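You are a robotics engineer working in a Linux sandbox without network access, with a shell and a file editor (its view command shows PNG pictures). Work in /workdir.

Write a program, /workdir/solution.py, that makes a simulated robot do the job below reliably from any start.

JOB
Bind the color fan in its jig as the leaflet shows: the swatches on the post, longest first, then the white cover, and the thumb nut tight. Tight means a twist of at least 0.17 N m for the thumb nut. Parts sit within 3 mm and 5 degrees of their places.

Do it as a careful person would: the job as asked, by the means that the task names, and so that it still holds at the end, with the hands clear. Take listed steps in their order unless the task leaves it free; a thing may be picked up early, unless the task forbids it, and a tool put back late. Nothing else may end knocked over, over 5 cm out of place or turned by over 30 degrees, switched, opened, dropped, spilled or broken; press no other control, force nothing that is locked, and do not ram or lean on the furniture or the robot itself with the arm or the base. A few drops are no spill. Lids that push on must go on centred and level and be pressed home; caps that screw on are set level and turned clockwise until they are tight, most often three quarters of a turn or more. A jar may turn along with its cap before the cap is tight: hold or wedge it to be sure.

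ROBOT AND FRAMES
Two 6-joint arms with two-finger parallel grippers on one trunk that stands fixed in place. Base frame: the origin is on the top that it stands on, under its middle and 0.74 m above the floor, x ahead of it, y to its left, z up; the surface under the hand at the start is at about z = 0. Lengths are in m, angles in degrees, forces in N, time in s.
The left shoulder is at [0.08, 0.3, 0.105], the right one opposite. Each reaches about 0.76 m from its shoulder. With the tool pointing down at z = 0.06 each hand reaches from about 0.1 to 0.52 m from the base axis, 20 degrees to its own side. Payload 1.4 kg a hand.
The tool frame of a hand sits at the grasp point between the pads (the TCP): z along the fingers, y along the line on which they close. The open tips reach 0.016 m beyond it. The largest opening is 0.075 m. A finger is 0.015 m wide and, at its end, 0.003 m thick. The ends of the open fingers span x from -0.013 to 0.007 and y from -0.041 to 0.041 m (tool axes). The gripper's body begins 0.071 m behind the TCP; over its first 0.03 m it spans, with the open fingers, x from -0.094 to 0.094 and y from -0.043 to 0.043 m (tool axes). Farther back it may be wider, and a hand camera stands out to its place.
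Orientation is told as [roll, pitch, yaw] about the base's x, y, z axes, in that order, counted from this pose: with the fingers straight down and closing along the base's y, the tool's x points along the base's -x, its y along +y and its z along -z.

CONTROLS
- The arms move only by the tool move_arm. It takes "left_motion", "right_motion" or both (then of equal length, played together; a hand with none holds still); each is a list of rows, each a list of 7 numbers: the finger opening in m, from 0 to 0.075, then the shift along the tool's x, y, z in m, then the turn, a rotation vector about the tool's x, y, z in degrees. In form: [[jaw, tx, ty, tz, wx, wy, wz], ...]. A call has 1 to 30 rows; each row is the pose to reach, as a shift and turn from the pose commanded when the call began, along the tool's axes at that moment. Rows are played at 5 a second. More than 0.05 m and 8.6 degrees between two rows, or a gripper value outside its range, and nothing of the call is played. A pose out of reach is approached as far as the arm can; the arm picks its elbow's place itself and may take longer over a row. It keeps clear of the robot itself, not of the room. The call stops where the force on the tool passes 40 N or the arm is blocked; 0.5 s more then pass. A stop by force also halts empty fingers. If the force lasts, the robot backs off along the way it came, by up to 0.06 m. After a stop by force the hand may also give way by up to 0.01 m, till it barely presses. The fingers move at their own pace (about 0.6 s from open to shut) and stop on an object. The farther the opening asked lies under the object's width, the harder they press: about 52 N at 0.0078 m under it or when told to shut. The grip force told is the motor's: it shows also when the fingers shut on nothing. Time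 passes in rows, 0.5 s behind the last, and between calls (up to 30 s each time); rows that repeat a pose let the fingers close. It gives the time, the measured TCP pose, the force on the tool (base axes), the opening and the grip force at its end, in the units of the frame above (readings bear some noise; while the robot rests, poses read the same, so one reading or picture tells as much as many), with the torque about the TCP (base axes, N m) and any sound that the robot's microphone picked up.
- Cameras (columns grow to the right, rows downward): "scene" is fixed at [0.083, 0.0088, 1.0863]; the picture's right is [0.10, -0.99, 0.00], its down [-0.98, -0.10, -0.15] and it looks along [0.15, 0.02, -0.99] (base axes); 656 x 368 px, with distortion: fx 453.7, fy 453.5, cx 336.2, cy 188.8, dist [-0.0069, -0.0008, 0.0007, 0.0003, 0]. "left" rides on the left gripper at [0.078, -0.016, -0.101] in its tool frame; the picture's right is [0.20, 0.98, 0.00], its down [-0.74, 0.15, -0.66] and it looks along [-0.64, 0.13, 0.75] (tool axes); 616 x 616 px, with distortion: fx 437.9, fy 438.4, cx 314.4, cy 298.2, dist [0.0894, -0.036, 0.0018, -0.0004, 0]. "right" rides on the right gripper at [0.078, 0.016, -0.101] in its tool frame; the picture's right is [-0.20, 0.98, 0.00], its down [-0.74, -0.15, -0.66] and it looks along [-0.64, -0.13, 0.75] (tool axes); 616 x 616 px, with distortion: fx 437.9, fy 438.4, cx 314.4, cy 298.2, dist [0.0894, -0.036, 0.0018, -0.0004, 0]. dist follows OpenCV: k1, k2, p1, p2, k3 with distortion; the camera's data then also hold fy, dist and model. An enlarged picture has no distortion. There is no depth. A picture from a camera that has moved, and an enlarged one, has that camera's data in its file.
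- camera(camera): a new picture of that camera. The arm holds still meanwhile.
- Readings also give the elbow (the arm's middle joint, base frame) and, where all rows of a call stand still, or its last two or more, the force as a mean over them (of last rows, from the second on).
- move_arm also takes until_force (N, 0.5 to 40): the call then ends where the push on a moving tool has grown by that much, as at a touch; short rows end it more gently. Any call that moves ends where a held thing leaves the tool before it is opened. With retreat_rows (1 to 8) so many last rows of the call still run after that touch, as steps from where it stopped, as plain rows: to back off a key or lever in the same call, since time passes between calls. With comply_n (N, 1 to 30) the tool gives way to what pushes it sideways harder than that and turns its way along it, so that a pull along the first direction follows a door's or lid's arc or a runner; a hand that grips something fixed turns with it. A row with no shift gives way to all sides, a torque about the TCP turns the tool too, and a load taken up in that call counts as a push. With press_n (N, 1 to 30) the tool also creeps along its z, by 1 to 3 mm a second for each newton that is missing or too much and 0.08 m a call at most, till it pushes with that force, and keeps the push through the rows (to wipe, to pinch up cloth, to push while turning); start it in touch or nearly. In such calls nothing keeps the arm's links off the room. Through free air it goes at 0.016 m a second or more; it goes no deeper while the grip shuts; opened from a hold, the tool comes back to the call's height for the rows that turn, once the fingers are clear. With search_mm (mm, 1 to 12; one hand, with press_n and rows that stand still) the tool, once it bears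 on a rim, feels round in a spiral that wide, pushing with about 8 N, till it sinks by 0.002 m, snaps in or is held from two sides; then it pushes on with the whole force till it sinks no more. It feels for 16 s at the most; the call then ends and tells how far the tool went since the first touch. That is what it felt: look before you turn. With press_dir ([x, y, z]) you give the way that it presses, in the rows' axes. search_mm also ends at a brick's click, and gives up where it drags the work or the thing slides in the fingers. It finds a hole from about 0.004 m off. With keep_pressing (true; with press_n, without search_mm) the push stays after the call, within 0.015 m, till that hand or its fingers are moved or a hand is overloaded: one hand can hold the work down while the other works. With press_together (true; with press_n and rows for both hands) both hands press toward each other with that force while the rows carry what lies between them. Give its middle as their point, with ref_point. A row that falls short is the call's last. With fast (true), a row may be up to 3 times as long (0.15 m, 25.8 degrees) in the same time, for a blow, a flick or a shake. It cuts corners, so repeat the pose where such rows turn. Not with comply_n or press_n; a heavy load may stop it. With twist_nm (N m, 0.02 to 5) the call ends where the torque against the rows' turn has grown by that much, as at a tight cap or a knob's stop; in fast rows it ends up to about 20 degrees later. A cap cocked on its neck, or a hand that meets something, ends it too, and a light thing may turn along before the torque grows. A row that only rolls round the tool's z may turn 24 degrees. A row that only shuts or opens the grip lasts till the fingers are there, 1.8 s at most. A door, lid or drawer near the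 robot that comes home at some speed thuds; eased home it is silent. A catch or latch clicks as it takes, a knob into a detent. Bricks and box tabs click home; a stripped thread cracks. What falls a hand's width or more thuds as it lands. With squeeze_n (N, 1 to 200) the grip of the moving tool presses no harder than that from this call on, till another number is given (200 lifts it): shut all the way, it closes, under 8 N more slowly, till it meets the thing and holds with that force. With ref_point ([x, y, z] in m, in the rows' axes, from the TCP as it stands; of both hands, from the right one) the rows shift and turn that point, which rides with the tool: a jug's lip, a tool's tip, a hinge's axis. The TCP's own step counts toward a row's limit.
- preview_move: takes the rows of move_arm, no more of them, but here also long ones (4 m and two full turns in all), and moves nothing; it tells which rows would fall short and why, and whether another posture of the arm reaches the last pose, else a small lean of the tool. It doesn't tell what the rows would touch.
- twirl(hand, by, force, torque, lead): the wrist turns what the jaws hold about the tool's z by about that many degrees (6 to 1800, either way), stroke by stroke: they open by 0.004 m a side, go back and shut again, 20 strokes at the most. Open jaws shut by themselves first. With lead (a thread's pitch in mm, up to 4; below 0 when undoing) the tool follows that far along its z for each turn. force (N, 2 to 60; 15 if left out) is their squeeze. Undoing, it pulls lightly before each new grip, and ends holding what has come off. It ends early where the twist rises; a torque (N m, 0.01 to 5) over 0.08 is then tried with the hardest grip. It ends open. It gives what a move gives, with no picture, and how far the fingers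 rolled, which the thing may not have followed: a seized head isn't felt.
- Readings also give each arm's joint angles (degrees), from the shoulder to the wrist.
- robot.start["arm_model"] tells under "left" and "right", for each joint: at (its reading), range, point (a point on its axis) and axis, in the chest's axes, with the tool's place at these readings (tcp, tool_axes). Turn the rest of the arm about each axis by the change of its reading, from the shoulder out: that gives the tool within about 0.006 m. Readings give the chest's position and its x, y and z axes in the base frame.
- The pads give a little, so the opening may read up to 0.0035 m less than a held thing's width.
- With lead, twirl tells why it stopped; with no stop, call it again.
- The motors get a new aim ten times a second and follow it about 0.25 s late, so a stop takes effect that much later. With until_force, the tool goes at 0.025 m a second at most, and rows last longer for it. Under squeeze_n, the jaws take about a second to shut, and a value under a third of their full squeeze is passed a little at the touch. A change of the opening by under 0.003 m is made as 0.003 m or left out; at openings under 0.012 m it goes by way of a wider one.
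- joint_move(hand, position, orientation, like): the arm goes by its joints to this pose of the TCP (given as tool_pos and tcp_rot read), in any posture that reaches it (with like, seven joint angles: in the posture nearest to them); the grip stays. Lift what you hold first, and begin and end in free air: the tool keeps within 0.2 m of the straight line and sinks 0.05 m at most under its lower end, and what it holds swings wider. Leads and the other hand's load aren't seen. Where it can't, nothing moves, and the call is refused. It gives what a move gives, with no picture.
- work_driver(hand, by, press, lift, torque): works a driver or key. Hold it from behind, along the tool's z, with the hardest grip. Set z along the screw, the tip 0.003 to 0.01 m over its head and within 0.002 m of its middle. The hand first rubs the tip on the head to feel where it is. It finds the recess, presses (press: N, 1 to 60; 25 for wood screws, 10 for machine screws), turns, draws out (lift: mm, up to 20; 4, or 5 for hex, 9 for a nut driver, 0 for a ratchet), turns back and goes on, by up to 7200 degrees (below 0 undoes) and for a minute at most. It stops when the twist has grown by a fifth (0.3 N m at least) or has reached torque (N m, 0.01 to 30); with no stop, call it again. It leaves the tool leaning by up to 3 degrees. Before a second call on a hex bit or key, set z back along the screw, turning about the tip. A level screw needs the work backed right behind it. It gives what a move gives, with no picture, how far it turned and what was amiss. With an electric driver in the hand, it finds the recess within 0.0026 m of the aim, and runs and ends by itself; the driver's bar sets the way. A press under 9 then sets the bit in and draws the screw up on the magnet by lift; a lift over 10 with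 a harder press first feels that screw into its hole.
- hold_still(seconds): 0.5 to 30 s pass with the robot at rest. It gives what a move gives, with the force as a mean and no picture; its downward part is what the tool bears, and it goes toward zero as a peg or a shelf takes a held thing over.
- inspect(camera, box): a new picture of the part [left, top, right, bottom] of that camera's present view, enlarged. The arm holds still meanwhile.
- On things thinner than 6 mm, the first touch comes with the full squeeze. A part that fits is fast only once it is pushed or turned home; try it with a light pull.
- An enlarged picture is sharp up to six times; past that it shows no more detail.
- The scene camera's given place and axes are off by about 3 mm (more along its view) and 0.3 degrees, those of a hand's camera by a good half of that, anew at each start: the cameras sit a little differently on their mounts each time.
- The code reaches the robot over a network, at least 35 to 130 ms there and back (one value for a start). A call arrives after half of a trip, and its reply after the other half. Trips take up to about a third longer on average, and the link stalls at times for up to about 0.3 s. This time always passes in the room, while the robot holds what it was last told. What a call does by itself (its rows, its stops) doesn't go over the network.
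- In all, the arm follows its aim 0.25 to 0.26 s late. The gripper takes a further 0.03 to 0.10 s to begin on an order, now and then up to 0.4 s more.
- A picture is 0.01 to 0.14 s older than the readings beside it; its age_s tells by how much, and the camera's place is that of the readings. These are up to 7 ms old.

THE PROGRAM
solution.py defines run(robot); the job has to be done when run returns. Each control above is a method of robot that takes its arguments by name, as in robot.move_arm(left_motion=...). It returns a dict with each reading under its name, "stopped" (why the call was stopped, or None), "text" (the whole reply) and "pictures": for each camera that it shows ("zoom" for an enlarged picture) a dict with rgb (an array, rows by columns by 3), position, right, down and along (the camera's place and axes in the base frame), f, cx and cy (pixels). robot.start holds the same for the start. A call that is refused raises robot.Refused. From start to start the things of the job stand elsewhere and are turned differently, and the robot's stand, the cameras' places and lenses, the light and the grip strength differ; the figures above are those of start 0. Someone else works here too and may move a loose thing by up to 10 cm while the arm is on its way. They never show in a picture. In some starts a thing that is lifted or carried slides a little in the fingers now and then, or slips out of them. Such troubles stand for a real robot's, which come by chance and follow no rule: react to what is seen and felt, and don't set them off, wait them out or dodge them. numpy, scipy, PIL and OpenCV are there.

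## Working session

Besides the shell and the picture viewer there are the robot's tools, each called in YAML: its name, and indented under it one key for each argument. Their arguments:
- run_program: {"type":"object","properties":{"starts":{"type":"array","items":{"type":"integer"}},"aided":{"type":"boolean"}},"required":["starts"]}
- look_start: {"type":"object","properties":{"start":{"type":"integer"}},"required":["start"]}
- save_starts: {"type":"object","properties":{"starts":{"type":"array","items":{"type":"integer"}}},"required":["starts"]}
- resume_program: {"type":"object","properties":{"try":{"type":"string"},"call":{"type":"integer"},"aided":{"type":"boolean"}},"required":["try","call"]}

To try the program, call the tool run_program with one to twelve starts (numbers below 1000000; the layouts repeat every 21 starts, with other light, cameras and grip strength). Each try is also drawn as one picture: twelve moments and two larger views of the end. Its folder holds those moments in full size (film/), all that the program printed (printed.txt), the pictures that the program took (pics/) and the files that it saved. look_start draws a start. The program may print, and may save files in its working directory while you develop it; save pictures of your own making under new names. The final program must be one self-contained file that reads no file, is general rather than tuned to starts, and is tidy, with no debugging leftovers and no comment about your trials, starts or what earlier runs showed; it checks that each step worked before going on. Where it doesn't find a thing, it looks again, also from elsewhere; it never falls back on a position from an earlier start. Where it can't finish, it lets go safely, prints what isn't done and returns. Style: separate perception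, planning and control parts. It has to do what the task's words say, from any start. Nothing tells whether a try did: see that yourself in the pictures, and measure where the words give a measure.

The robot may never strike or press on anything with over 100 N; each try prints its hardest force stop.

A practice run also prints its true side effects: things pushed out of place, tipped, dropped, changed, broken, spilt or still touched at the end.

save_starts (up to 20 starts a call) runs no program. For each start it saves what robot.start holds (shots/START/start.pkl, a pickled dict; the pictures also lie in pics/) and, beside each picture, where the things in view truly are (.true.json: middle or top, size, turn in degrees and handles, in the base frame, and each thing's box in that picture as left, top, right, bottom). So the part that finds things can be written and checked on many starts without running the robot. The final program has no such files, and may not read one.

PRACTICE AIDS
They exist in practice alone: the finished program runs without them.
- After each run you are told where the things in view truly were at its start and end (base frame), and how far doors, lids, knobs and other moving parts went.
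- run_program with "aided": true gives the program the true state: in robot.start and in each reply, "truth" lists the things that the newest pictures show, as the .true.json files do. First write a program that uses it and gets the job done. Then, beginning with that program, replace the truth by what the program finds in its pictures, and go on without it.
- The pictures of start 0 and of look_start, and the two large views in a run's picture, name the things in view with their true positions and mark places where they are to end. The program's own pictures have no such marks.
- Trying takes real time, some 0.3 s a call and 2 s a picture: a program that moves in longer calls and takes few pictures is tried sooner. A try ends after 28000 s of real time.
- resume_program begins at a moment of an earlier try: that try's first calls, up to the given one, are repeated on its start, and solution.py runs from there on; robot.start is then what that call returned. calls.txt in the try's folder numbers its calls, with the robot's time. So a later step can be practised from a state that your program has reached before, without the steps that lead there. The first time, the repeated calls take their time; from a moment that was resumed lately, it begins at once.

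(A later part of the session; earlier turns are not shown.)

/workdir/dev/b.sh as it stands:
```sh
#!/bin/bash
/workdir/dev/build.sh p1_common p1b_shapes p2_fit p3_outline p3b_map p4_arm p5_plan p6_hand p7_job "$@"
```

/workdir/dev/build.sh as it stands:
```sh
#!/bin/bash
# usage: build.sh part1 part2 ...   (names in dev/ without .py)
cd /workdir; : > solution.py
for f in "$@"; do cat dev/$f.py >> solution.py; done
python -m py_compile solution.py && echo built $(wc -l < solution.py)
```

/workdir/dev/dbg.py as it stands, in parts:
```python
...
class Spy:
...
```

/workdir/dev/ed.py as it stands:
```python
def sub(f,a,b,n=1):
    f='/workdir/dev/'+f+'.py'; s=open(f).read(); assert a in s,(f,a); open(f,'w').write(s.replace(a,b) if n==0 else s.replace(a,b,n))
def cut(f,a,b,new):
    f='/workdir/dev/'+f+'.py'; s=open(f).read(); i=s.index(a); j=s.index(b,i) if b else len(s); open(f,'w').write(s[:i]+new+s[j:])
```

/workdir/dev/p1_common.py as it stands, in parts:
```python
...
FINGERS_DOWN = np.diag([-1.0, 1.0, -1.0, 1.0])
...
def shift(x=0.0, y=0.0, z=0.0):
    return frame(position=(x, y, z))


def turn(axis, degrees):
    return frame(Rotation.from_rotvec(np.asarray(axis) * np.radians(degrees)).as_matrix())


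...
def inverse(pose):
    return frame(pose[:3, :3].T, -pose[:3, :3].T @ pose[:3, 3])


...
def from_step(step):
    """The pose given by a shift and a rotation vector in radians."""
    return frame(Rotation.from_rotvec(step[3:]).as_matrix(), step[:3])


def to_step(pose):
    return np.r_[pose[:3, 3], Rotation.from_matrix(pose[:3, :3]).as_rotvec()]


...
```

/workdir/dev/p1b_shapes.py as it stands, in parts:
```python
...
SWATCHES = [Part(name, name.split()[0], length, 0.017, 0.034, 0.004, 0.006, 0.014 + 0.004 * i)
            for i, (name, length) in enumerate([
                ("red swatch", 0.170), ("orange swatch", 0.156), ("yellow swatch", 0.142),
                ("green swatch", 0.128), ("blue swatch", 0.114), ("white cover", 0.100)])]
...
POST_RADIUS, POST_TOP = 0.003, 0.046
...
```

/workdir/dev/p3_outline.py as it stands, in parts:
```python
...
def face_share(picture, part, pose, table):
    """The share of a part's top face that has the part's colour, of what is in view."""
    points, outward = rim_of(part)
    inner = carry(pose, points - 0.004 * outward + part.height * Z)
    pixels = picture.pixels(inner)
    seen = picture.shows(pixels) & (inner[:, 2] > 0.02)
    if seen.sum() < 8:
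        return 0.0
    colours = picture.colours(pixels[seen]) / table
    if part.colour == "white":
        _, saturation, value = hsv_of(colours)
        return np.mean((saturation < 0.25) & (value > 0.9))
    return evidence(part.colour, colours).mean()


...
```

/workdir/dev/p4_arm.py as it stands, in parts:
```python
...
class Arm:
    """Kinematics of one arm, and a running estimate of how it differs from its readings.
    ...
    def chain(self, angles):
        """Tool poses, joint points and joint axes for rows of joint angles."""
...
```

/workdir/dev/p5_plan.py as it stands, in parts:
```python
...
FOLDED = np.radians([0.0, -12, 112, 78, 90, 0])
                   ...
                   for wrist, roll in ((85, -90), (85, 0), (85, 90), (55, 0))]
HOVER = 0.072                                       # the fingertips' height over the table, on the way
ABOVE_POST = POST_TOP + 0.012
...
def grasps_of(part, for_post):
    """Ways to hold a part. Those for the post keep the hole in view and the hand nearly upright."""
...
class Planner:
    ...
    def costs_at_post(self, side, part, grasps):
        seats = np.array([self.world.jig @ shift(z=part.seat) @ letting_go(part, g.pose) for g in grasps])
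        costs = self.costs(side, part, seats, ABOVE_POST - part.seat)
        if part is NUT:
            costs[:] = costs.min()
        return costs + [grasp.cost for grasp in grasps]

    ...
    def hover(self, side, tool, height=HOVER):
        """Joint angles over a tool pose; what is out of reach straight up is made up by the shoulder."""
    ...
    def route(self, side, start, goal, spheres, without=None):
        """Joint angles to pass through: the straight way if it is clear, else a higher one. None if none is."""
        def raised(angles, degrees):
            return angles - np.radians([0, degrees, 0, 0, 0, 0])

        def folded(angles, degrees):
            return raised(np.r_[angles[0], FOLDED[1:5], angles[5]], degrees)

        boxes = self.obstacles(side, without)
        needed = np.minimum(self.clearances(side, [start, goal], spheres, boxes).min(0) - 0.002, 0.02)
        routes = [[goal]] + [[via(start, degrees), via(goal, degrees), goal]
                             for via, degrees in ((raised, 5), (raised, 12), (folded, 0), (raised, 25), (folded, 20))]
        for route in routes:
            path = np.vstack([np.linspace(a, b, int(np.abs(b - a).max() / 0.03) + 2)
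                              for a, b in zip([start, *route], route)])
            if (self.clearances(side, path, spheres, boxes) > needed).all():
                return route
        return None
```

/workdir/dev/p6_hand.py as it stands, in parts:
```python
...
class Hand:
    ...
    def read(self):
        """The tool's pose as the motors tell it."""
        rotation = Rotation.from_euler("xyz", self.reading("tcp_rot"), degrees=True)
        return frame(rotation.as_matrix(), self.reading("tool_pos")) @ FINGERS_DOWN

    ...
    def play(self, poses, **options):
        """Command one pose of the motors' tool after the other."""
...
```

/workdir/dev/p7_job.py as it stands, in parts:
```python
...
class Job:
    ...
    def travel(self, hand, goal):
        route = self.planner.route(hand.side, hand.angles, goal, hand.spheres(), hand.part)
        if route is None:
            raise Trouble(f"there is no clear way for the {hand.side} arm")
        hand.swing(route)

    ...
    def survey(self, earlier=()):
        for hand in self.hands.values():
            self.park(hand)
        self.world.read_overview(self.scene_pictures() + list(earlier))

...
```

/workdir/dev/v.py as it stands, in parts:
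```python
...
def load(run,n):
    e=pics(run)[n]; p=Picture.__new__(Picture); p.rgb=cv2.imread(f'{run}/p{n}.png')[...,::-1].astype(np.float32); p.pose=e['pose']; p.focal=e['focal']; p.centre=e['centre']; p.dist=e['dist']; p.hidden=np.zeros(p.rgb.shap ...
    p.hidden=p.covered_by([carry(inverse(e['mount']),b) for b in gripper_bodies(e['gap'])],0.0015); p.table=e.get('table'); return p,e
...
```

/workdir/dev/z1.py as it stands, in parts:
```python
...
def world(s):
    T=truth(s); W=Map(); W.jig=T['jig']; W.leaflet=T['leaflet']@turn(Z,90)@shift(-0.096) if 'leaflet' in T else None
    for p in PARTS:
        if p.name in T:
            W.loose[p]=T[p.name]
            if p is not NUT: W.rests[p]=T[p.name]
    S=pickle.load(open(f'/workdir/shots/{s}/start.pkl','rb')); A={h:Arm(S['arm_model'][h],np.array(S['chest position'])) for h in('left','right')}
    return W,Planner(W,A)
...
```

View /workdir/m.png

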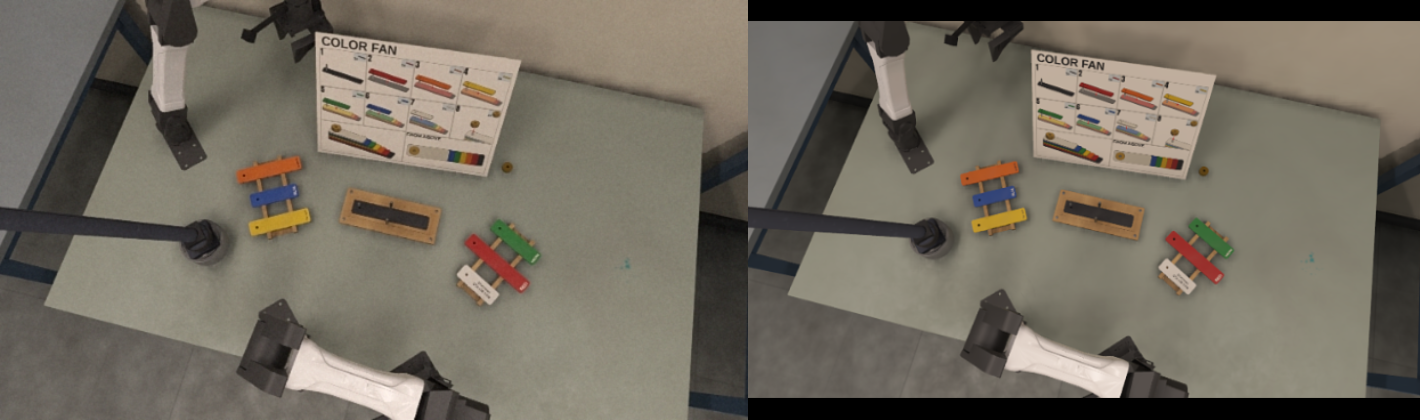

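```bash
cd /workdir; python - <<'E'
import cv2,glob,numpy as np,json
ims=[]
for s in range(20):
    f=glob.glob('shots/%d/pics/*scene.png'%s)
    if f:
        a=cv2.imread(f[0]); cv2.putText(a,str(s),(5,30),0,1,(0,255,255),2); ims.append(cv2.resize(a,(460,258),interpolation=cv2.INTER_AREA))
while len(ims)%4: ims.append(ims[0]*0)
cv2.imwrite('m.png',np.vstack([np.hstack(ims[i:i+4]) for i in range(0,len(ims),4)]))
E
cat runs/015_start5/calls.txt | cut -c1-200 | tail -3; grep -l "leant\|blocked" runs/00[67]*/* 2>/dev/null | head; cat dev/x5.py | head -30
```

```text
6 0.6 s inspect
7 0.7 s inspect
8 2.1 s move_arm
exec(open('/workdir/dev/x4.py').read().split("if __name__")[0])
from scipy.optimize import least_squares
from scipy.sparse import lil_matrix
D.update(tr=2,tz=46,pr=3,pz1=44.5,tx=0,ty=0)
def notwood(c): return -wood(c)
def anyedge(c):
    g=np.linalg.norm(np.diff(c,axis=1,prepend=c[:,:1]),axis=-1); return -np.cumsum(g,1)/80
def cyl(name,eye,c,r,z0,z1,measure,n=8):
    v=eye[:2]-c; dd=np.linalg.norm(v); a=np.arctan2(v[1],v[0]); b=np.arccos(min(1,r/dd)); out=[]
    for sg in(-1,1):
        o=np.array([np.cos(a+sg*b),np.sin(a+sg*b),0]); P=np.array([*c,0])+r*o+np.linspace(z0,z1,n)[:,None]*Z
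        out.append(Edges(name,P,np.tile(Z,(n,1)),np.tile(o,(n,1)),measure))
    return out
def full(eye,reach,D=D):
    d={k:v/1000 for k,v in D.items()}
    out=jig_outline(eye,reach,D)
    for sg in(-1,1):
        c=np.array([d['pinx'],sg*d['piny']])
        out+=cyl('pin',eye,c,d['pinr'],0.016,0.033,anyedge)
        out.append(ring_edges('pintop',np.array([*c,d['pinz2']]),d['pinr2'],anyedge,count=12))
    c=np.array([d['tx'],d['ty']])
    out+=cyl('post',eye,c,d['pr'],0.03,0.043,anyedge)
    out.append(ring_edges('posttop',np.array([*c,d['tz']]),d['tr'],anyedge,count=12))
    return out
import types
views=[]
cal=pickle.load(open('/workdir/dev/cal1.pkl','rb')); k=0
for s,bx in((0,0.318),(2,0.318),(12,0.268)):
    L=[e for e in pickle.load(open(f'/workdir/runs/005_start{s}/log.pkl','rb')) if e['tag']!='rest']
    for e in L:
```

View /workdir/m.png

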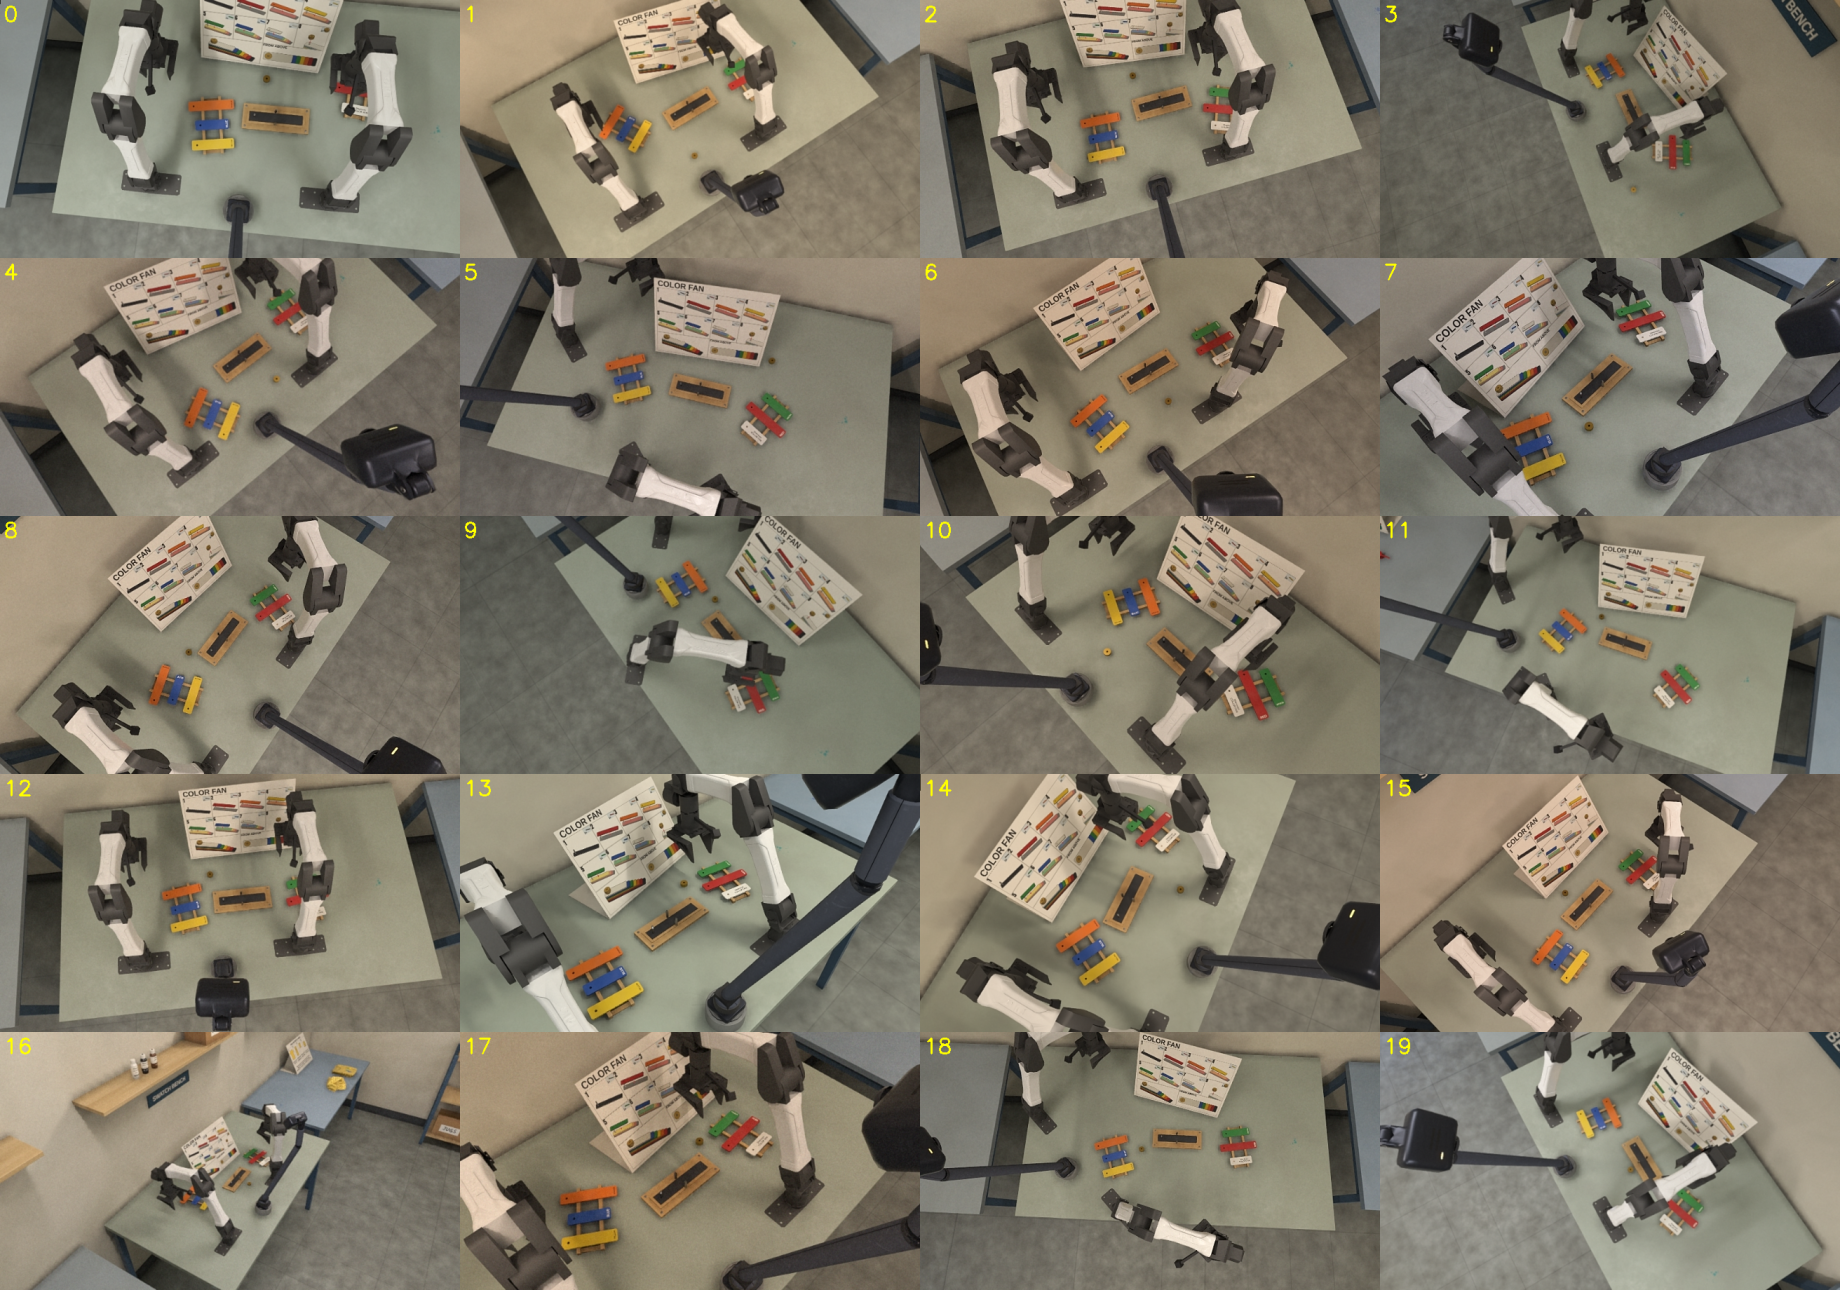

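```bash
cd /workdir/dev; grep -l "park" e*.py; grep -n -i "park" e*.py | cut -c1-260; grep -h "joint_move\|move_arm" ../runs/006_start5/printed.txt | cut -c1-300 | head; python - <<'E'
for f in('p1_common','p1b_shapes','p2_fit','p3_outline','p3b_map','p4_arm','p5_plan','dbg'): exec(open(f'/workdir/dev/{f}.py').read())
s=pickle.load(open('/workdir/shots/5/start.pkl','rb'))
a=Arm(s['arm_model']['left'],np.array(s['chest position']))
for q in (np.radians([0,25.7,75.6,79.7,90,0]),np.radians([-11.4,20.1,81.1,80.5,90.1,0.2]),FOLDED,np.radians([0,-25,122,80,90,0]),np.radians([0,-35,130,82,90,0])):
    t,p,_=a.chain(q); print(np.degrees(q).round(0),(t[0,:3,3]-a.base).round(3),(p[0]-a.base).round(3).tolist()[2:])
E
cat z1.py | head -30
```

```text
[ 0. 26. 76. 80. 90.  0.] [0.338 0.    0.114] [[0.135, -0.0, 0.343], [0.386, -0.0, 0.354], [0.425, 0.0, 0.279], [0.385, 0.0, 0.244]]
[-11.  20.  81.  80.  90.   0.] [0.305 0.062 0.125] [[0.109, 0.022, 0.353], [0.356, 0.072, 0.364], [0.392, 0.079, 0.289], [0.352, 0.071, 0.255]]
[  0. -12. 112.  78.  90.   0.] [ 0.181 -0.     0.138] [[-0.035, -0.0, 0.363], [0.217, -0.0, 0.38], [0.259, 0.0, 0.307], [0.221, 0.0, 0.271]]
[  0. -25. 122.  80.  90.   0.] [ 0.127 -0.     0.132] [[-0.092, -0.0, 0.344], [0.159, -0.0, 0.374], [0.202, 0.0, 0.302], [0.165, 0.0, 0.265]]
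[  0. -35. 130.  82.  90.   0.] [ 0.086 -0.     0.117] [[-0.131, -0.0, 0.321], [0.118, -0.0, 0.36], [0.161, 0.0, 0.288], [0.124, 0.0, 0.251]]
exec(open('/workdir/dev/y6.py').read().split('if __name')[0])
for f in('p3b_map','p4_arm','p5_plan'): exec(open(f'/workdir/dev/{f}.py').read())
import time
def desc(g):
    R=g.pose; tip=carry(R,TIP*Z); head=np.degrees(np.arctan2(-R[1,1]*0+R[0,1],R[1,1])); 
    return 'x%3.0f h%4.0f p%3.0f r%3.0f d%.1f'%(tip[0]*1e3,head,-np.degrees(np.arcsin(R[2,0])),np.degrees(np.arcsin(R[2,1])),depth_of(SWATCHES[0],R)*1e3)
def world(s):
    T=truth(s); W=Map(); W.jig=T['jig']; W.leaflet=T['leaflet']@turn(Z,90)@shift(-0.096) if 'leaflet' in T else None
    for p in PARTS:
        if p.name in T:
            W.loose[p]=T[p.name]
            if p is not NUT: W.rests[p]=T[p.name]
    S=pickle.load(open(f'/workdir/shots/{s}/start.pkl','rb')); A={h:Arm(S['arm_model'][h],np.array(S['chest position'])) for h in('left','right')}
    return W,Planner(W,A)
if __name__=='__main__':
  for s in map(int,sys.argv[1:]):
    W,P=world(s); o='%2d'%s; t0=time.time()
    for p in PARTS:
        if p not in W.loose: o+=' | ?'; W.stack.append(p); continue
        o+=' |'
        for k in range(2):
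            pl=P.choose(p)
            if pl is None: o+=' NONE'; break
            o+=' '+pl.side[0]+' '+desc(pl.grasp)
            if pl.spot is None: break
            o+=' -> (%.2f %.2f %d)'%(*pl.spot[:2,3],yaw_of(pl.spot)); W.loose[p]=pl.spot
        del W.loose[p]; W.stack.append(p)
    print(o.replace(' r  0','').replace(' r -0','').replace(' d2.5','').replace('  ',' '),'%.0fs'%(time.time()-t0),flush=True)
```

```bash
cd /workdir/dev; grep -l -i "park" *.py; ls ../runs/006_start5 ../runs/006_start5/film; cat ../runs/006_start5/calls.txt | head -8; cat ../runs/006_start5/printed.txt | cut -c1-300 | head -8; sed -n 1,40p e2.py | cut -c1-220
```

```text
p5_plan.py
p7_job.py
x8.py
y10.py
y6.py
y7.py
y8.py
../runs/006_start5:
calls.txt
film
film.png
log.pkl
log.txt
pics
printed.txt
solution.py

../runs/006_start5/film:
00_0s.png
01_0s.png
02_9s.png
03_9s.png
04_9s.png
05_9s.png
06_9s.png
07_9s.png
08_9s.png
09_9s.png
10_10s.png
11_10s.png
1 4.6 s move_arm
2 4.7 s inspect
3 4.8 s inspect
4 9.3 s move_arm
5 9.4 s camera
6 9.5 s inspect
7 9.6 s inspect
8 9.7 s inspect
def grasp_pose(x,flip,pitch,roll=0,depth=0.0025,part=None):
    R=turn(Z,180*flip)@turn(Y,-pitch)@turn(X,roll)@FINGERS_DOWN
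    tips=carry(R,box_corners((-0.0055,0.0055),(-0.017,0.017),(0,)))
    return shift(x,0,-depth-tips[:,2].min())@R@shift(z=-TIP)
def run(robot):
    robot=Spy(robot); S=robot.start; RD={k:v for k,v in S.items() if k!='pictures'}; H={h:Hand(robot,h,RD) for h in('left','right')}
    LOG=[]; sys.stdout=open('log.txt','w',buffering=1)
    import json
    TR={t['name']:t for t in json.load(open('/workdir/shots/0/pics/000_scene.true.json'))['things']}
    def tp(part):
        t=TR['fan front cover' if part.colour=='white' else part.name]
        return flat(t['centre'],t['yaw'])@shift(part.back-part.length/2,0,-part.height/2)
    t=TR['fan back cover']; J=flat((*t['centre'][:2],0),t['yaw'])@shift(-0.075)
    def look(h,tag,**kw):
        p=h.look(); LOG.append(dict(tag=tag,side=h.side,rgb=p.rgb.astype(np.uint8),pose=p.pose,focal=p.focal,centre=p.centre,dist=p.dist,mount=h.mount,gap=h.gap,**kw)); pickle.dump(LOG,open('log.pkl','wb')); return p
    def goto(h,T):
        q,room=h.arm.solve([T]); print('goto',np.degrees(q[0]).round(),room); assert room[0]>1
        print(h.swing([q[0]]))
    def fitpart(p,part,prior,cov,reaches,**kw):
        col=face_colour(p,part,prior); f=fit_outline(p,part_outline(part,col),prior,cov,reaches,**kw); return f
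    stack=[]
    for h,g in((H['right'],grasp_pose(0.02,1,0)),(H['left'],grasp_pose(0.02,0,25))):
        goto(h,J@shift(z=0.08)@g); p=look(h,'jig')
        f=fit_outline(p,jig_outline,inverse(p.pose)@J,spread(0.02,5,5),(0.016,0.012,0.008,0.005,0.003,0.002,0.001,0.001),jig_bodies())
        print('jig',st(inverse(J)@p.pose@f.pose),f.found,f.expected)
        h.arm.learn(h.angles,h.read,h.mount@f.pose,J,f.covariance); print(st(inverse(J)@h.pose@h.mount@f.pose),np.degrees(h.arm.errors[:8]),h.arm.errors[8:])
        h.swing([np.radians([-10,0,100,75,90,0])])
    for part,h,g in((SWATCHES[0],H['right'],grasp_pose(0.020,1,0)),(SWATCHES[1],H['left'],grasp_pose(0.013,0,25))):
        P=tp(part); h.jaw=0.052
        goto(h,P@shift(z=0.06)@g)
        for up in(0.02,0.008,0):
            p=look(h,'pick',part=part.name,guess=P)
            f=fitpart(p,part,inverse(p.pose)@P,spread(0.01,2,3),(0.008,0.005,0.003,0.002,0.001,0.001)); P=p.pose@f.pose
            print('part',st(inverse(tp(part))@P),f.found,f.expected,np.sqrt(np.diag(f.covariance)))
            h.glide(P@shift(z=up)@g); print(h.settle(P@shift(z=up)@g),RD['clock'])
        p=look(h,'pick',part=part.name,guess=P); f=fitpart(p,part,inverse(p.pose)@P,spread(0.01,2,3),(0.003,0.002,0.001,0.001)); print('at',st(g@h.mount@f.pose))
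        h.set_jaw(0.0); print(RD['text'])
        p=look(h,'shut',part=part.name,guess=P); f=fitpart(p,part,f.pose,spread(0.01,2,3),(0.003,0.002,0.001,0.001)); print('shut',st(g@h.mount@f.pose))
        h.glide(shift(z=0.055)@h.pose)
        p=look(h,'held',part=part.name,held=f.pose); f=fitpart(p,part,f.pose,spread(0.01,2,3),(0.003,0.002,0.001,0.001)); print('held',st(g@h.mount@f.pose),h.gap)
```

```bash
cd /workdir; grep -n "def run" -A22 runs/006_start5/solution.py | cut -c1-240; cat runs/006_start5/log.txt | cut -c1-330 | head -5; python - <<'E'
import cv2,glob,numpy as np
ims=[cv2.imread(f) for f in ('runs/006_start5/film/11_10s.png','runs/007_start11/film/'+sorted(__import__('os').listdir('runs/007_start11/film'))[-1],'runs/007_start18/film/'+sorted(__import__('os').listdir('runs/007_start18/film'))[-1],'runs/006_start9/film/'+sorted(__import__('os').listdir('runs/006_start9/film'))[-1])]
cv2.imwrite('m.png',np.vstack([np.hstack(ims[:2]),np.hstack(ims[2:])]))
E
```

```text
228:def run(robot):
229-    S=robot.start; A={h:Arm(S['arm_model'][h],np.array(S['chest position'])) for h in('left','right')}
230-    last=S; LOG=[]; sys.stdout=open('log.txt','w')
231-    def q(h): return np.radians(np.array(last[h+'_joint angles'])[JOINTS])
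232-    def go(goals):
233-        nonlocal last
234-        rows={}
235-        for h,g in goals.items():
236-            a=A[h]; P=a.chain(np.linspace(q(h),np.radians(g),21))[0]
237-            rows[h+'_motion']=[[0.075,*map(float,s[:3]),*map(float,np.degrees(s[3:]))] for s in[to_step(inverse(P[0])@p) for p in P[1:]]]
238-        last=robot.move_arm(**rows); print(last['text'])
239-    def keep(tag,r):
240-        LOG.append(dict(tag=tag,read={k:v for k,v in last.items() if k not in('pictures','truth')},pic=list(r['pictures'].values())[0],truth=r.get('truth')))
241-    def survey(tag):
242-        p=S['pictures']['scene']; keep(tag+'full',robot.camera(camera='scene'))
243-        g=np.stack(np.meshgrid(np.arange(0,0.85,0.02),np.arange(-0.7,0.42,0.02),[0.0]),-1).reshape(-1,3)
244-        g=g[np.minimum(np.hypot(g[:,0]-0.06,g[:,1]+0.3)-0.72,np.hypot(g[:,0]-0.06,g[:,1]-0.3)-0.5)<0]
245-        dd=g-p['position']; z=dd@p['along']; uv=np.c_[p['cx']+p['f']*(dd@p['right'])/z,p['cy']+p['f']*(dd@p['down'])/z]
246-        uv=uv[(uv>0).all(1)&(uv<[656,368]).all(1)]
247-        zoom=np.clip(800*np.median(z)/p['f'],1,6); size=np.array([656,368])/zoom; lo,hi=uv.min(0),uv.max(0)
248-        n=np.ceil((hi-lo)/(size*0.96)).astype(int); print(zoom,n)
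249-        for i in np.linspace(lo[0],max(lo[0],hi[0]-size[0]),n[0]):
250-            for j in np.linspace(lo[1],max(lo[1],hi[1]-size[1]),n[1]):
clock: 4.6
left_tool_pos: [0.2423, 0.2977, 0.1375]
left_tcp_rot: [-0.1, -1.8, -0.2]
left_force: [4.3, -0.8, 2.4]
left_wrist_torque: [-0.02, 0.01, 0.05]
```

View /workdir/m.png

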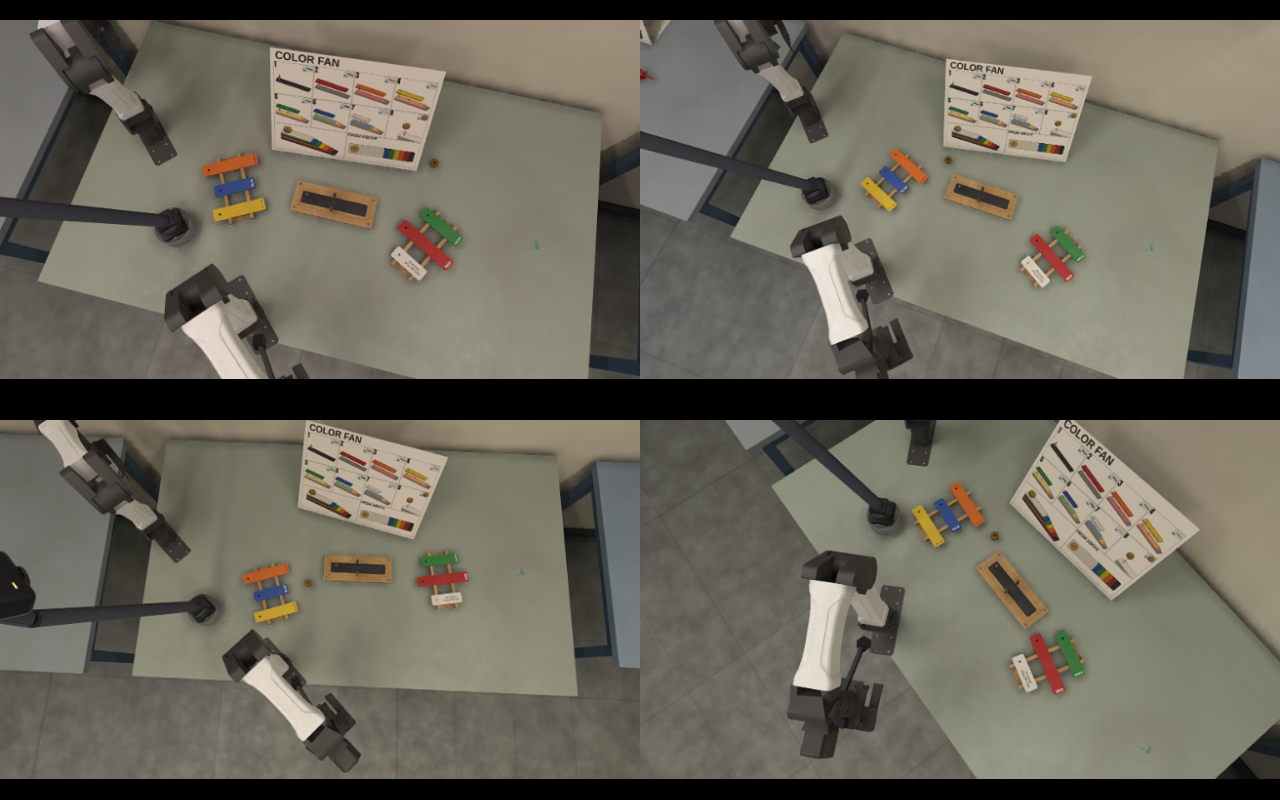

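```bash
cd /workdir/dev; python - <<'E'
exec(open('ed.py').read())
sub('p5_plan','''        routes = [[goal]] + [[via(start, degrees), via(goal, degrees), goal]
                             for via, degrees in ((raised, 5), (raised, 12), (folded, 0), (raised, 25), (folded, 20))]
''','''        vias = ((raised, 5), (raised, 12), (folded, 0), (raised, 25), (folded, 20))
        outward = min(start[0], goal[0]) < OUTWARD
        routes = [[via(start, degrees), via(goal, degrees), goal] for via, degrees in vias if via is folded or not outward]
        routes = routes if outward else [[goal]] + routes
''')
sub('p5_plan','HOVER = 0.072','OUTWARD = np.radians(-40)                           # beyond this bearing the room is unknown: swing folded\nHOVER = 0.072')
sub('p3_outline','(saturation < 0.25) & (value > 0.9)','(saturation < 0.25) & (value > 0.5)')
E
cat > e6.py <<'E'

def run(robot):
    R=Spy(robot); sys.stdout=open('log.txt','w',buffering=1); j=Job(R); j.survey()
    side='left' if j.world.jig[1,3]<-0.05 or abs(j.world.jig[0,3]-0.271)<0.004 else 'right'
    h=j.hands[side]; rng=np.random.default_rng(0)
    grasps=grasps_of(SWATCHES[-1],True); g=grasps[j.planner.costs_at_post(side,SWATCHES[-1],grasps).argmin()]
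    j.travel(h,j.planner.hover(side,j.world.jig@shift(z=POST_TOP)@g.pose,0.078)); print(side,np.degrees(h.angles).round())
    a,b=h.arm.chain([h.angles,h.angles+np.radians([0.7,0,0,0,1,1])])[0]; ru=to_step(inverse(a)@b)
    base=h.aim
    V=dict(A=[(6,1),(6,1),(4,0),(2,0),(0,0)],B=[(6,0),(6,0),(4,0),(2,0),(0,0)],C=[(8,2),(8,2),(7,1),(6,0),(4.5,0),(3,0),(1.5,0),(0,0)])
    for name,rows in V.items():
        L=[]
        for k in range(7):
            aim=shift(*rng.uniform(-0.0012,0.0012,2))@base
            h.play([shift(z=z*1e-3)@aim@from_step(ru*w) for z,w in rows]); l1=(h.read-h.aim)[:3,3]*1e3
            h.play([shift(z=-z*1e-3)@aim for z in(1.5,3,4.5,6)]); l2=(h.read-h.aim)[:3,3]*1e3
            L.append(np.r_[l1,l2,l2-l1])
        L=np.array(L); print(name,'mean',L.mean(0).round(2),'\n   sd',L.std(0).round(2)); print(L[:,:6].round(1))
    j.travel(h,FOLDED+np.radians([30,0,0,0,0,0])); OUT=[]
    for pitch in(0,-20,20):
      for roll in(-90,-60,-30,0,30,60,90):
        sgn=-1 if side=='left' else 1; b=30*sgn
        def T(r,z): return shift(*h.arm.base)@turn(Z,b)@shift(r,0,z)@turn(Z,roll)@turn(Y,-pitch)@FINGERS_DOWN
        poses=[T(0.22,0.12),T(0.22,0.028)]+[T(0.22-0.005*i,0.028) for i in range(1,29)]
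        rows=[[0.05,*s[:3].tolist(),*np.degrees(s[3:]).tolist()] for s in[to_step(inverse(h.read)@p) for p in poses]]
        try: t=robot.preview_move(**{side+'_motion':rows})['text']
        except robot.Refused as e: t='refused '+str(e)
        OUT.append((side,pitch,roll,poses,t)); pickle.dump(OUT,open('probe.pkl','wb'))
E
./b.sh dbg e6
```

```text
built 1703
```

run_program:
  starts: [0,19,5,3]
  aided: true

```text
start 0: the program ran to its end; ended at 91 s after 73 calls; force stops 0; side effects: none; picture: runs/017_start0/film.png
truly, at the start (base frame, m): red swatch middle [0.441, -0.379, 0.014], turned -95.0 degrees; orange swatch middle [0.342, 0.127, 0.014], turned -81.0 degrees; yellow swatch middle [0.207, 0.106, 0.014], turned -81.0 degrees; green swatch middle [0.509, -0.385, 0.014], turned -95.0 degrees; blue swatch middle [0.274, 0.116, 0.014], turned -81.0 degrees; fan front cover middle [0.374, -0.373, 0.014], turned -95.0 degrees; thumb nut middle [0.456, -0.057, 0.008], turned 171.0 degrees; drying rest middle [0.441, -0.379, 0.006], turned -95.0 degrees; fan back cover middle [0.318, -0.1, 0.028], turned -90.0 degrees; drying rest middle [0.274, 0.116, 0.006], turned -81.0 degrees; fan leaflet middle [0.602, -0.032, 0.133], turned -93.0 degrees
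truly, at the end (base frame, m): red swatch middle [0.441, -0.379, 0.014], turned -95.0 degrees; orange swatch middle [0.342, 0.127, 0.014], turned -81.0 degrees; yellow swatch middle [0.207, 0.106, 0.014], turned -81.0 degrees; green swatch middle [0.509, -0.385, 0.014], turned -95.0 degrees; blue swatch middle [0.274, 0.116, 0.014], turned -81.0 degrees; fan front cover middle [0.374, -0.373, 0.014], turned -95.0 degrees; thumb nut middle [0.456, -0.057, 0.008], turned 171.0 degrees; fan back cover middle [0.318, -0.1, 0.028], turned -90.0 degrees; drying rest middle [0.441, -0.379, 0.006], turned -95.0 degrees; drying rest middle [0.274, 0.116, 0.006], turned -81.0 degrees; fan leaflet middle [0.602, -0.032, 0.133], turned -93.0 degrees

start 19: the program ran to its end; ended at 98 s after 75 calls; force stops 0; side effects: none; picture: runs/017_start19/film.png
truly, at the start (base frame, m): red swatch middle [0.342, -0.428, 0.014], turned -71.0 degrees; orange swatch middle [0.311, 0.122, 0.014], turned -96.0 degrees; yellow swatch middle [0.176, 0.136, 0.014], turned -96.0 degrees; green swatch middle [0.406, -0.406, 0.014], turned -71.0 degrees; blue swatch middle [0.244, 0.129, 0.014], turned -96.0 degrees; fan front cover middle [0.277, -0.449, 0.014], turned -71.0 degrees; thumb nut middle [0.25, -0.157, 0.008], turned -53.0 degrees; drying rest middle [0.342, -0.428, 0.006], turned -71.0 degrees; fan back cover middle [0.318, -0.15, 0.028], turned -90.0 degrees; drying rest middle [0.244, 0.129, 0.006], turned -96.0 degrees; fan leaflet middle [0.589, -0.076, 0.133], turned -76.0 degrees
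truly, at the end (base frame, m): red swatch middle [0.342, -0.428, 0.014], turned -71.0 degrees; orange swatch middle [0.311, 0.122, 0.014], turned -96.0 degrees; yellow swatch middle [0.176, 0.136, 0.014], turned -96.0 degrees; green swatch middle [0.406, -0.406, 0.014], turned -71.0 degrees; blue swatch middle [0.244, 0.129, 0.014], turned -96.0 degrees; fan front cover middle [0.277, -0.449, 0.014], turned -71.0 degrees; thumb nut middle [0.25, -0.157, 0.008], turned -53.0 degrees; drying rest middle [0.244, 0.129, 0.006], turned -96.0 degrees; drying rest middle [0.342, -0.428, 0.006], turned -71.0 degrees; fan back cover middle [0.318, -0.15, 0.028], turned -90.0 degrees

start 5: the program ran to its end; ended at 93 s after 75 calls; force stops 0; side effects: none; picture: runs/017_start5/film.png
truly, at the start (base frame, m): red swatch middle [0.549, -0.39, 0.014], turned -75.0 degrees; orange swatch middle [0.21, 0.087, 0.014], turned -17.0 degrees; yellow swatch middle [0.17, -0.043, 0.014], turned -17.0 degrees; green swatch middle [0.615, -0.372, 0.014], turned -75.0 degrees; blue swatch middle [0.19, 0.022, 0.014], turned -17.0 degrees; fan front cover middle [0.484, -0.407, 0.014], turned -75.0 degrees; thumb nut middle [0.709, -0.21, 0.008], turned 130.0 degrees; fan leaflet middle [0.558, 0.007, 0.133], turned -41.0 degrees; drying rest middle [0.19, 0.022, 0.006], turned -17.0 degrees; drying rest middle [0.549, -0.39, 0.006], turned -75.0 degrees; fan back cover middle [0.402, -0.164, 0.028], turned -45.0 degrees
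truly, at the end (base frame, m): red swatch middle [0.549, -0.39, 0.014], turned -75.0 degrees; orange swatch middle [0.21, 0.087, 0.014], turned -17.0 degrees; yellow swatch middle [0.17, -0.043, 0.014], turned -17.0 degrees; green swatch middle [0.615, -0.372, 0.014], turned -75.0 degrees; blue swatch middle [0.19, 0.022, 0.014], turned -17.0 degrees; fan front cover middle [0.484, -0.407, 0.014], turned -75.0 degrees; thumb nut middle [0.709, -0.21, 0.008], turned 130.0 degrees; drying rest middle [0.19, 0.022, 0.006], turned -17.0 degrees; fan leaflet middle [0.558, 0.007, 0.133], turned -41.0 degrees; fan back cover middle [0.402, -0.164, 0.028], turned -45.0 degrees

start 3: the program ran to its end; ended at 97 s after 75 calls; force stops 0; side effects: none; picture: runs/017_start3/film.png
truly, at the start (base frame, m): red swatch middle [0.368, -0.379, 0.014], turned -115.0 degrees; orange swatch middle [0.288, 0.171, 0.014], turned -82.0 degrees; yellow swatch middle [0.153, 0.152, 0.014], turned -82.0 degrees; green swatch middle [0.43, -0.408, 0.014], turned -115.0 degrees; blue swatch middle [0.221, 0.162, 0.014], turned -82.0 degrees; fan front cover middle [0.307, -0.35, 0.014], turned -115.0 degrees; thumb nut middle [0.117, -0.472, 0.008], turned -3.0 degrees; drying rest middle [0.368, -0.379, 0.006], turned -115.0 degrees; drying rest middle [0.221, 0.162, 0.006], turned -82.0 degrees; fan back cover middle [0.268, -0.1, 0.028], turned -90.0 degrees; fan leaflet middle [0.548, 0.012, 0.133], turned -77.0 degrees
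truly, at the end (base frame, m): red swatch middle [0.368, -0.379, 0.014], turned -115.0 degrees; orange swatch middle [0.288, 0.171, 0.014], turned -82.0 degrees; yellow swatch middle [0.153, 0.152, 0.014], turned -82.0 degrees; green swatch middle [0.43, -0.408, 0.014], turned -115.0 degrees; blue swatch middle [0.221, 0.162, 0.014], turned -82.0 degrees; fan front cover middle [0.307, -0.35, 0.014], turned -115.0 degrees; thumb nut middle [0.117, -0.472, 0.008], turned -3.0 degrees; drying rest middle [0.221, 0.162, 0.006], turned -82.0 degrees; fan back cover middle [0.268, -0.1, 0.028], turned -90.0 degrees; drying rest middle [0.368, -0.379, 0.006], turned -115.0 degrees; fan leaflet middle [0.548, 0.012, 0.133], turned -77.0 degrees
```

```bash
cd /workdir/runs; for s in 0 19 5 3; do grep -v "^ *\[" 017_start$s/log.txt; done; tail -8 017_start19/log.txt; python - <<'E'
import pickle
O=pickle.load(open('017_start0/probe.pkl','rb'))
print(O[0][4][:600]); print(O[3][4][:600])
E
```

```text
right [ 48.  23.  84.  74.  90. -42.]
A mean [ 1.46  1.06 -0.74  1.58  0.82  0.09  0.11 -0.24  0.83] 
   sd [0.38 0.29 0.92 0.42 0.29 0.28 0.32 0.18 0.69]
B mean [ 2.19  0.75 -0.29  2.14  0.66  0.14 -0.04 -0.09  0.43] 
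   sd [0.22 0.4  1.1  0.2  0.38 0.56 0.24 0.47 1.16]
C mean [ 2.12  1.15 -0.34  2.29  0.98  0.3   0.17 -0.17  0.64] 
   sd [0.43 0.15 0.76 0.52 0.21 0.48 0.66 0.17 0.65]
left [ 56.  48.  42.  82.  85. -33.]
A mean [-2.31 -0.72 -2.27 -2.01 -0.78 -2.07  0.3  -0.06  0.2 ] 
   sd [0.56 0.79 1.41 0.57 0.47 0.75 0.48 0.82 1.55]
B mean [-1.14 -0.48 -1.29 -1.5  -0.35 -2.41 -0.36  0.13 -1.13] 
   sd [0.76 0.54 1.64 0.5  0.62 0.65 0.93 0.8  1.48]
C mean [-1.69 -0.31 -2.61 -1.67 -0.45 -2.46  0.03 -0.14  0.16] 
   sd [0.25 0.36 0.77 0.4  0.44 0.94 0.53 0.35 0.79]
left [55. 49. 41. 70. 93. 10.]
A mean [-2.02 -0.74 -2.6  -2.47 -0.34 -3.91 -0.44  0.4  -1.31] 
   sd [0.48 0.49 1.79 0.48 0.31 0.61 0.58 0.6  2.14]
B mean [-1.91  0.05 -2.53 -2.28  0.41 -4.09 -0.37  0.36 -1.56] 
   sd [0.56 0.21 1.67 0.65 0.53 0.57 0.63 0.4  2.  ]
C mean [-2.54  0.19 -3.81 -2.59  0.27 -3.71 -0.06  0.07  0.1 ] 
   sd [0.45 0.48 0.73 0.56 0.44 0.63 0.4  0.73 0.94]
left [ 59.  27.  77.  68.  85. -31.]
A mean [ 0.38 -1.97  0.57  0.69 -1.71  0.66  0.31  0.26  0.09] 
   sd [0.43 0.46 0.85 0.48 0.37 0.62 0.43 0.35 0.6 ]
B mean [ 0.93 -0.88  0.11  0.9  -0.68  0.09 -0.03  0.2  -0.03] 
   sd [0.55 0.46 0.65 0.42 0.49 0.57 0.35 0.12 0.74]
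C mean [ 0.19 -0.82  0.56  0.18 -0.58  1.11 -0.01  0.24  0.56] 
   sd [0.43 0.15 0.65 0.42 0.39 0.79 0.28 0.4  0.37]
   sd [0.25 0.36 0.77 0.4  0.44 0.94 0.53 0.35 0.79]
[[-1.6 -0.7 -2.8 -2.  -1.1 -2. ]
 [-1.8  0.1 -2.1 -2.2  0.3 -1.5]
 [-1.3 -0.2 -2.  -1.5  0.1 -1.7]
 [-1.9  0.3 -2.  -1.3 -0.3 -3.4]
 [-2.  -0.8 -4.1 -1.9 -0.6 -4.3]
 [-1.3 -0.5 -2.  -1.8 -0.7 -2.2]
 [-2.  -0.3 -3.3 -1.  -0.8 -2.1]]
right hand would fall short: row 20, 21, 22, 23, 24, 25, 26, 27, 28, 29, 30 (row 20: the arm would meet the robot's body; short by 0.004 m and 0.0 degrees; no clear posture reaches the last pose from here)
right hand would fall short: row 15, 16, 17, 18, 19, 20, 21, 22, 23, 24, 25, 26, 27, 28, 29, 30 (row 15: the arm would meet the robot's body; short by 0.008 m and 0.0 degrees; no clear posture reaches the last pose from here)
```

```bash
cd /workdir/runs; python ../dev/v.py 015_start19 14r 15r 15 16r 28r 28; grep "^ *[0-9.]* \(4[6-9]\|5[0-6]\) .*move" 015_start19/calls.log | cut -c1-230;  sed -n '/#56 PLAN/,/#91/p' 015_start19/log.txt | cut -c1-150 | head -9
```

```text
 7.8 47 48.7 move_arm r 4x jaw 0 [-1.9, -0.1, 4.4] [0.2, -0.2, -0.2]  -> [326.0, -78.2, 61.0] [2.5, 11.3, 94.2] F [0.1, 0.3, -0.1] T [0.03, 0.04, 0.01] q [48.0, 33.0, 79.6, 77.2, 96.4, -45.4] 33.2 55.1  
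26.7 48 54.4 move_arm r 25x jaw 0 [-1.7, -2.5, 1.4] [-0.2, -0.1, 0.1]  -> [326.7, -77.7, 59.5] [2.9, 11.5, 94.5] F [4.8, 5.6, 1.1] T [-0.02, 0.04, -0.06] q [48.0, 33.6, 79.0, 77.5, 96.3, -45.6] 33.2 55.4  
13.9 49 56.6 move_arm r 8x jaw 0 [-4.5, -1.0, 23.4] [0.0, 0.0, 0.0]  -> [326.1, -77.3, 37.5] [2.8, 11.3, 94.3] F [-0.2, -0.6, 0.2] T [-0.01, 0.0, -0.06] q [48.1, 34.4, 82.8, 72.7, 96.2, -45.4] 33.2 55.0  
33.4 50 62.3 move_arm r 25x jaw 0 [-0.0, -0.0, 0.0] [0.0, 0.0, 0.0]  -> [326.2, -77.5, 35.1] [3.1, 11.6, 94.4] F [0.5, 1.3, -0.2] T [-0.02, 0.04, -0.02] q [48.0, 34.9, 82.5, 72.9, 96.2, -45.5] 33.2 55.1  
 5.6 51 63.1 move_arm r 1x jaw 0 [0.1, -0.9, -0.9] [-0.7, 0.4, 0.2]  -> [326.5, -78.0, 36.5] [3.5, 11.9, 94.3] F [-1.9, -2.3, -1.2] T [0.05, -0.1, -0.07] q [47.9, 35.3, 81.8, 73.7, 96.1, -45.4] 33.2 55.0  
 3.9 52 64.3 move_arm r 3x jaw 46 [0.0, 0.0, 0.0] [0.0, 0.0, 0.0]  -> [328.7, -76.4, 36.7] [3.1, 11.5, 94.1] F [-0.5, 0.7, 0.3] T [-0.03, -0.01, -0.02] q [47.8, 35.3, 81.5, 73.4, 96.1, -45.4] 46.2 0.0  
 4.3 53 66.1 move_arm r 6x jaw 46 [7.2, -0.5, -40.0] [-0.1, -0.1, 0.3]  -> [331.0, -75.3, 72.6] [3.5, 11.8, 94.3] F [-1.7, -0.6, -1.2] T [0.04, 0.0, 0.0] q [47.6, 34.9, 74.0, 81.7, 96.1, -45.7] 46.2 0.0  
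 3.0 55 67.8 move_arm r 4x jaw 46 [1.5, -1.7, -11.9] [-0.4, 0.3, -0.2]  -> [333.8, -74.0, 89.7] [3.3, 11.6, 94.2] F [-3.8, -3.5, -1.0] T [0.0, -0.01, -0.04] q [47.5, 35.2, 69.6, 85.7, 96.1, -45.8] 46.2 0.0  
 2.9 56 68.8 move_arm r 2x jaw 46 [3.3, 0.2, -18.4] [2.4, -2.3, 0.3]  -> [333.8, -73.6, 106.7] [1.2, 9.6, 93.8] F [-1.0, -0.7, -1.4] T [0.05, -0.01, 0.03] q [47.5, 32.3, 69.5, 85.8, 96.1, -45.8] 46.2 0.0  
#56 PLAN red swatch right x35 h-180 p-0 r0 d2.5 
 locate p16 (321 -81 19.5 y-90.1 l0.8) 0.88 en 20/21 ho 12/24 si 99/104
 follow (320 -80 18.3 y-89.4 l2.3) tips [34.7 -1.7 23.7] p17 0.78 en 18/21 ho 6/24 si 99/112
 follow (321 -82 18.3 y-89.5 l2.6) tips [33.3  0.1 11.7] p18 0.85 en 19/21 ho 8/24 si 105/111
 follow (321 -79 15.9 y-90.0 l1.0) tips [37.6 -1.1  5.2] p19 0.81 en 19/21 ho 20/24 si 92/116
 follow (321 -77 15.0 y-90.0 l0.3) tips [39.  -1.1 -0.1] p20 0.84 en 18/21 ho 17/24 si 103/119
 follow (321 -76 14.5 y-89.9 l0.3) tips [38.7 -0.9 -0.1] p21 0.88 en 19/21 ho 17/24 si 107/118
 picked gap 32.8 [ -3.19  -0.06  -2.05 |  0.95  0.85  0.03] p23 1.00 en 19/19 ho 24/24 si 26/26
 #77 post [ -1.67  -1.09  74.43 |  0.79  0.50  0.00] lag [0. 0. 0.] held [-38.2   0.1  15.5] jig [0.4 0.6 0.3] | p24 1.00 en 18/18 ho 24/24 si 66/66 |
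```

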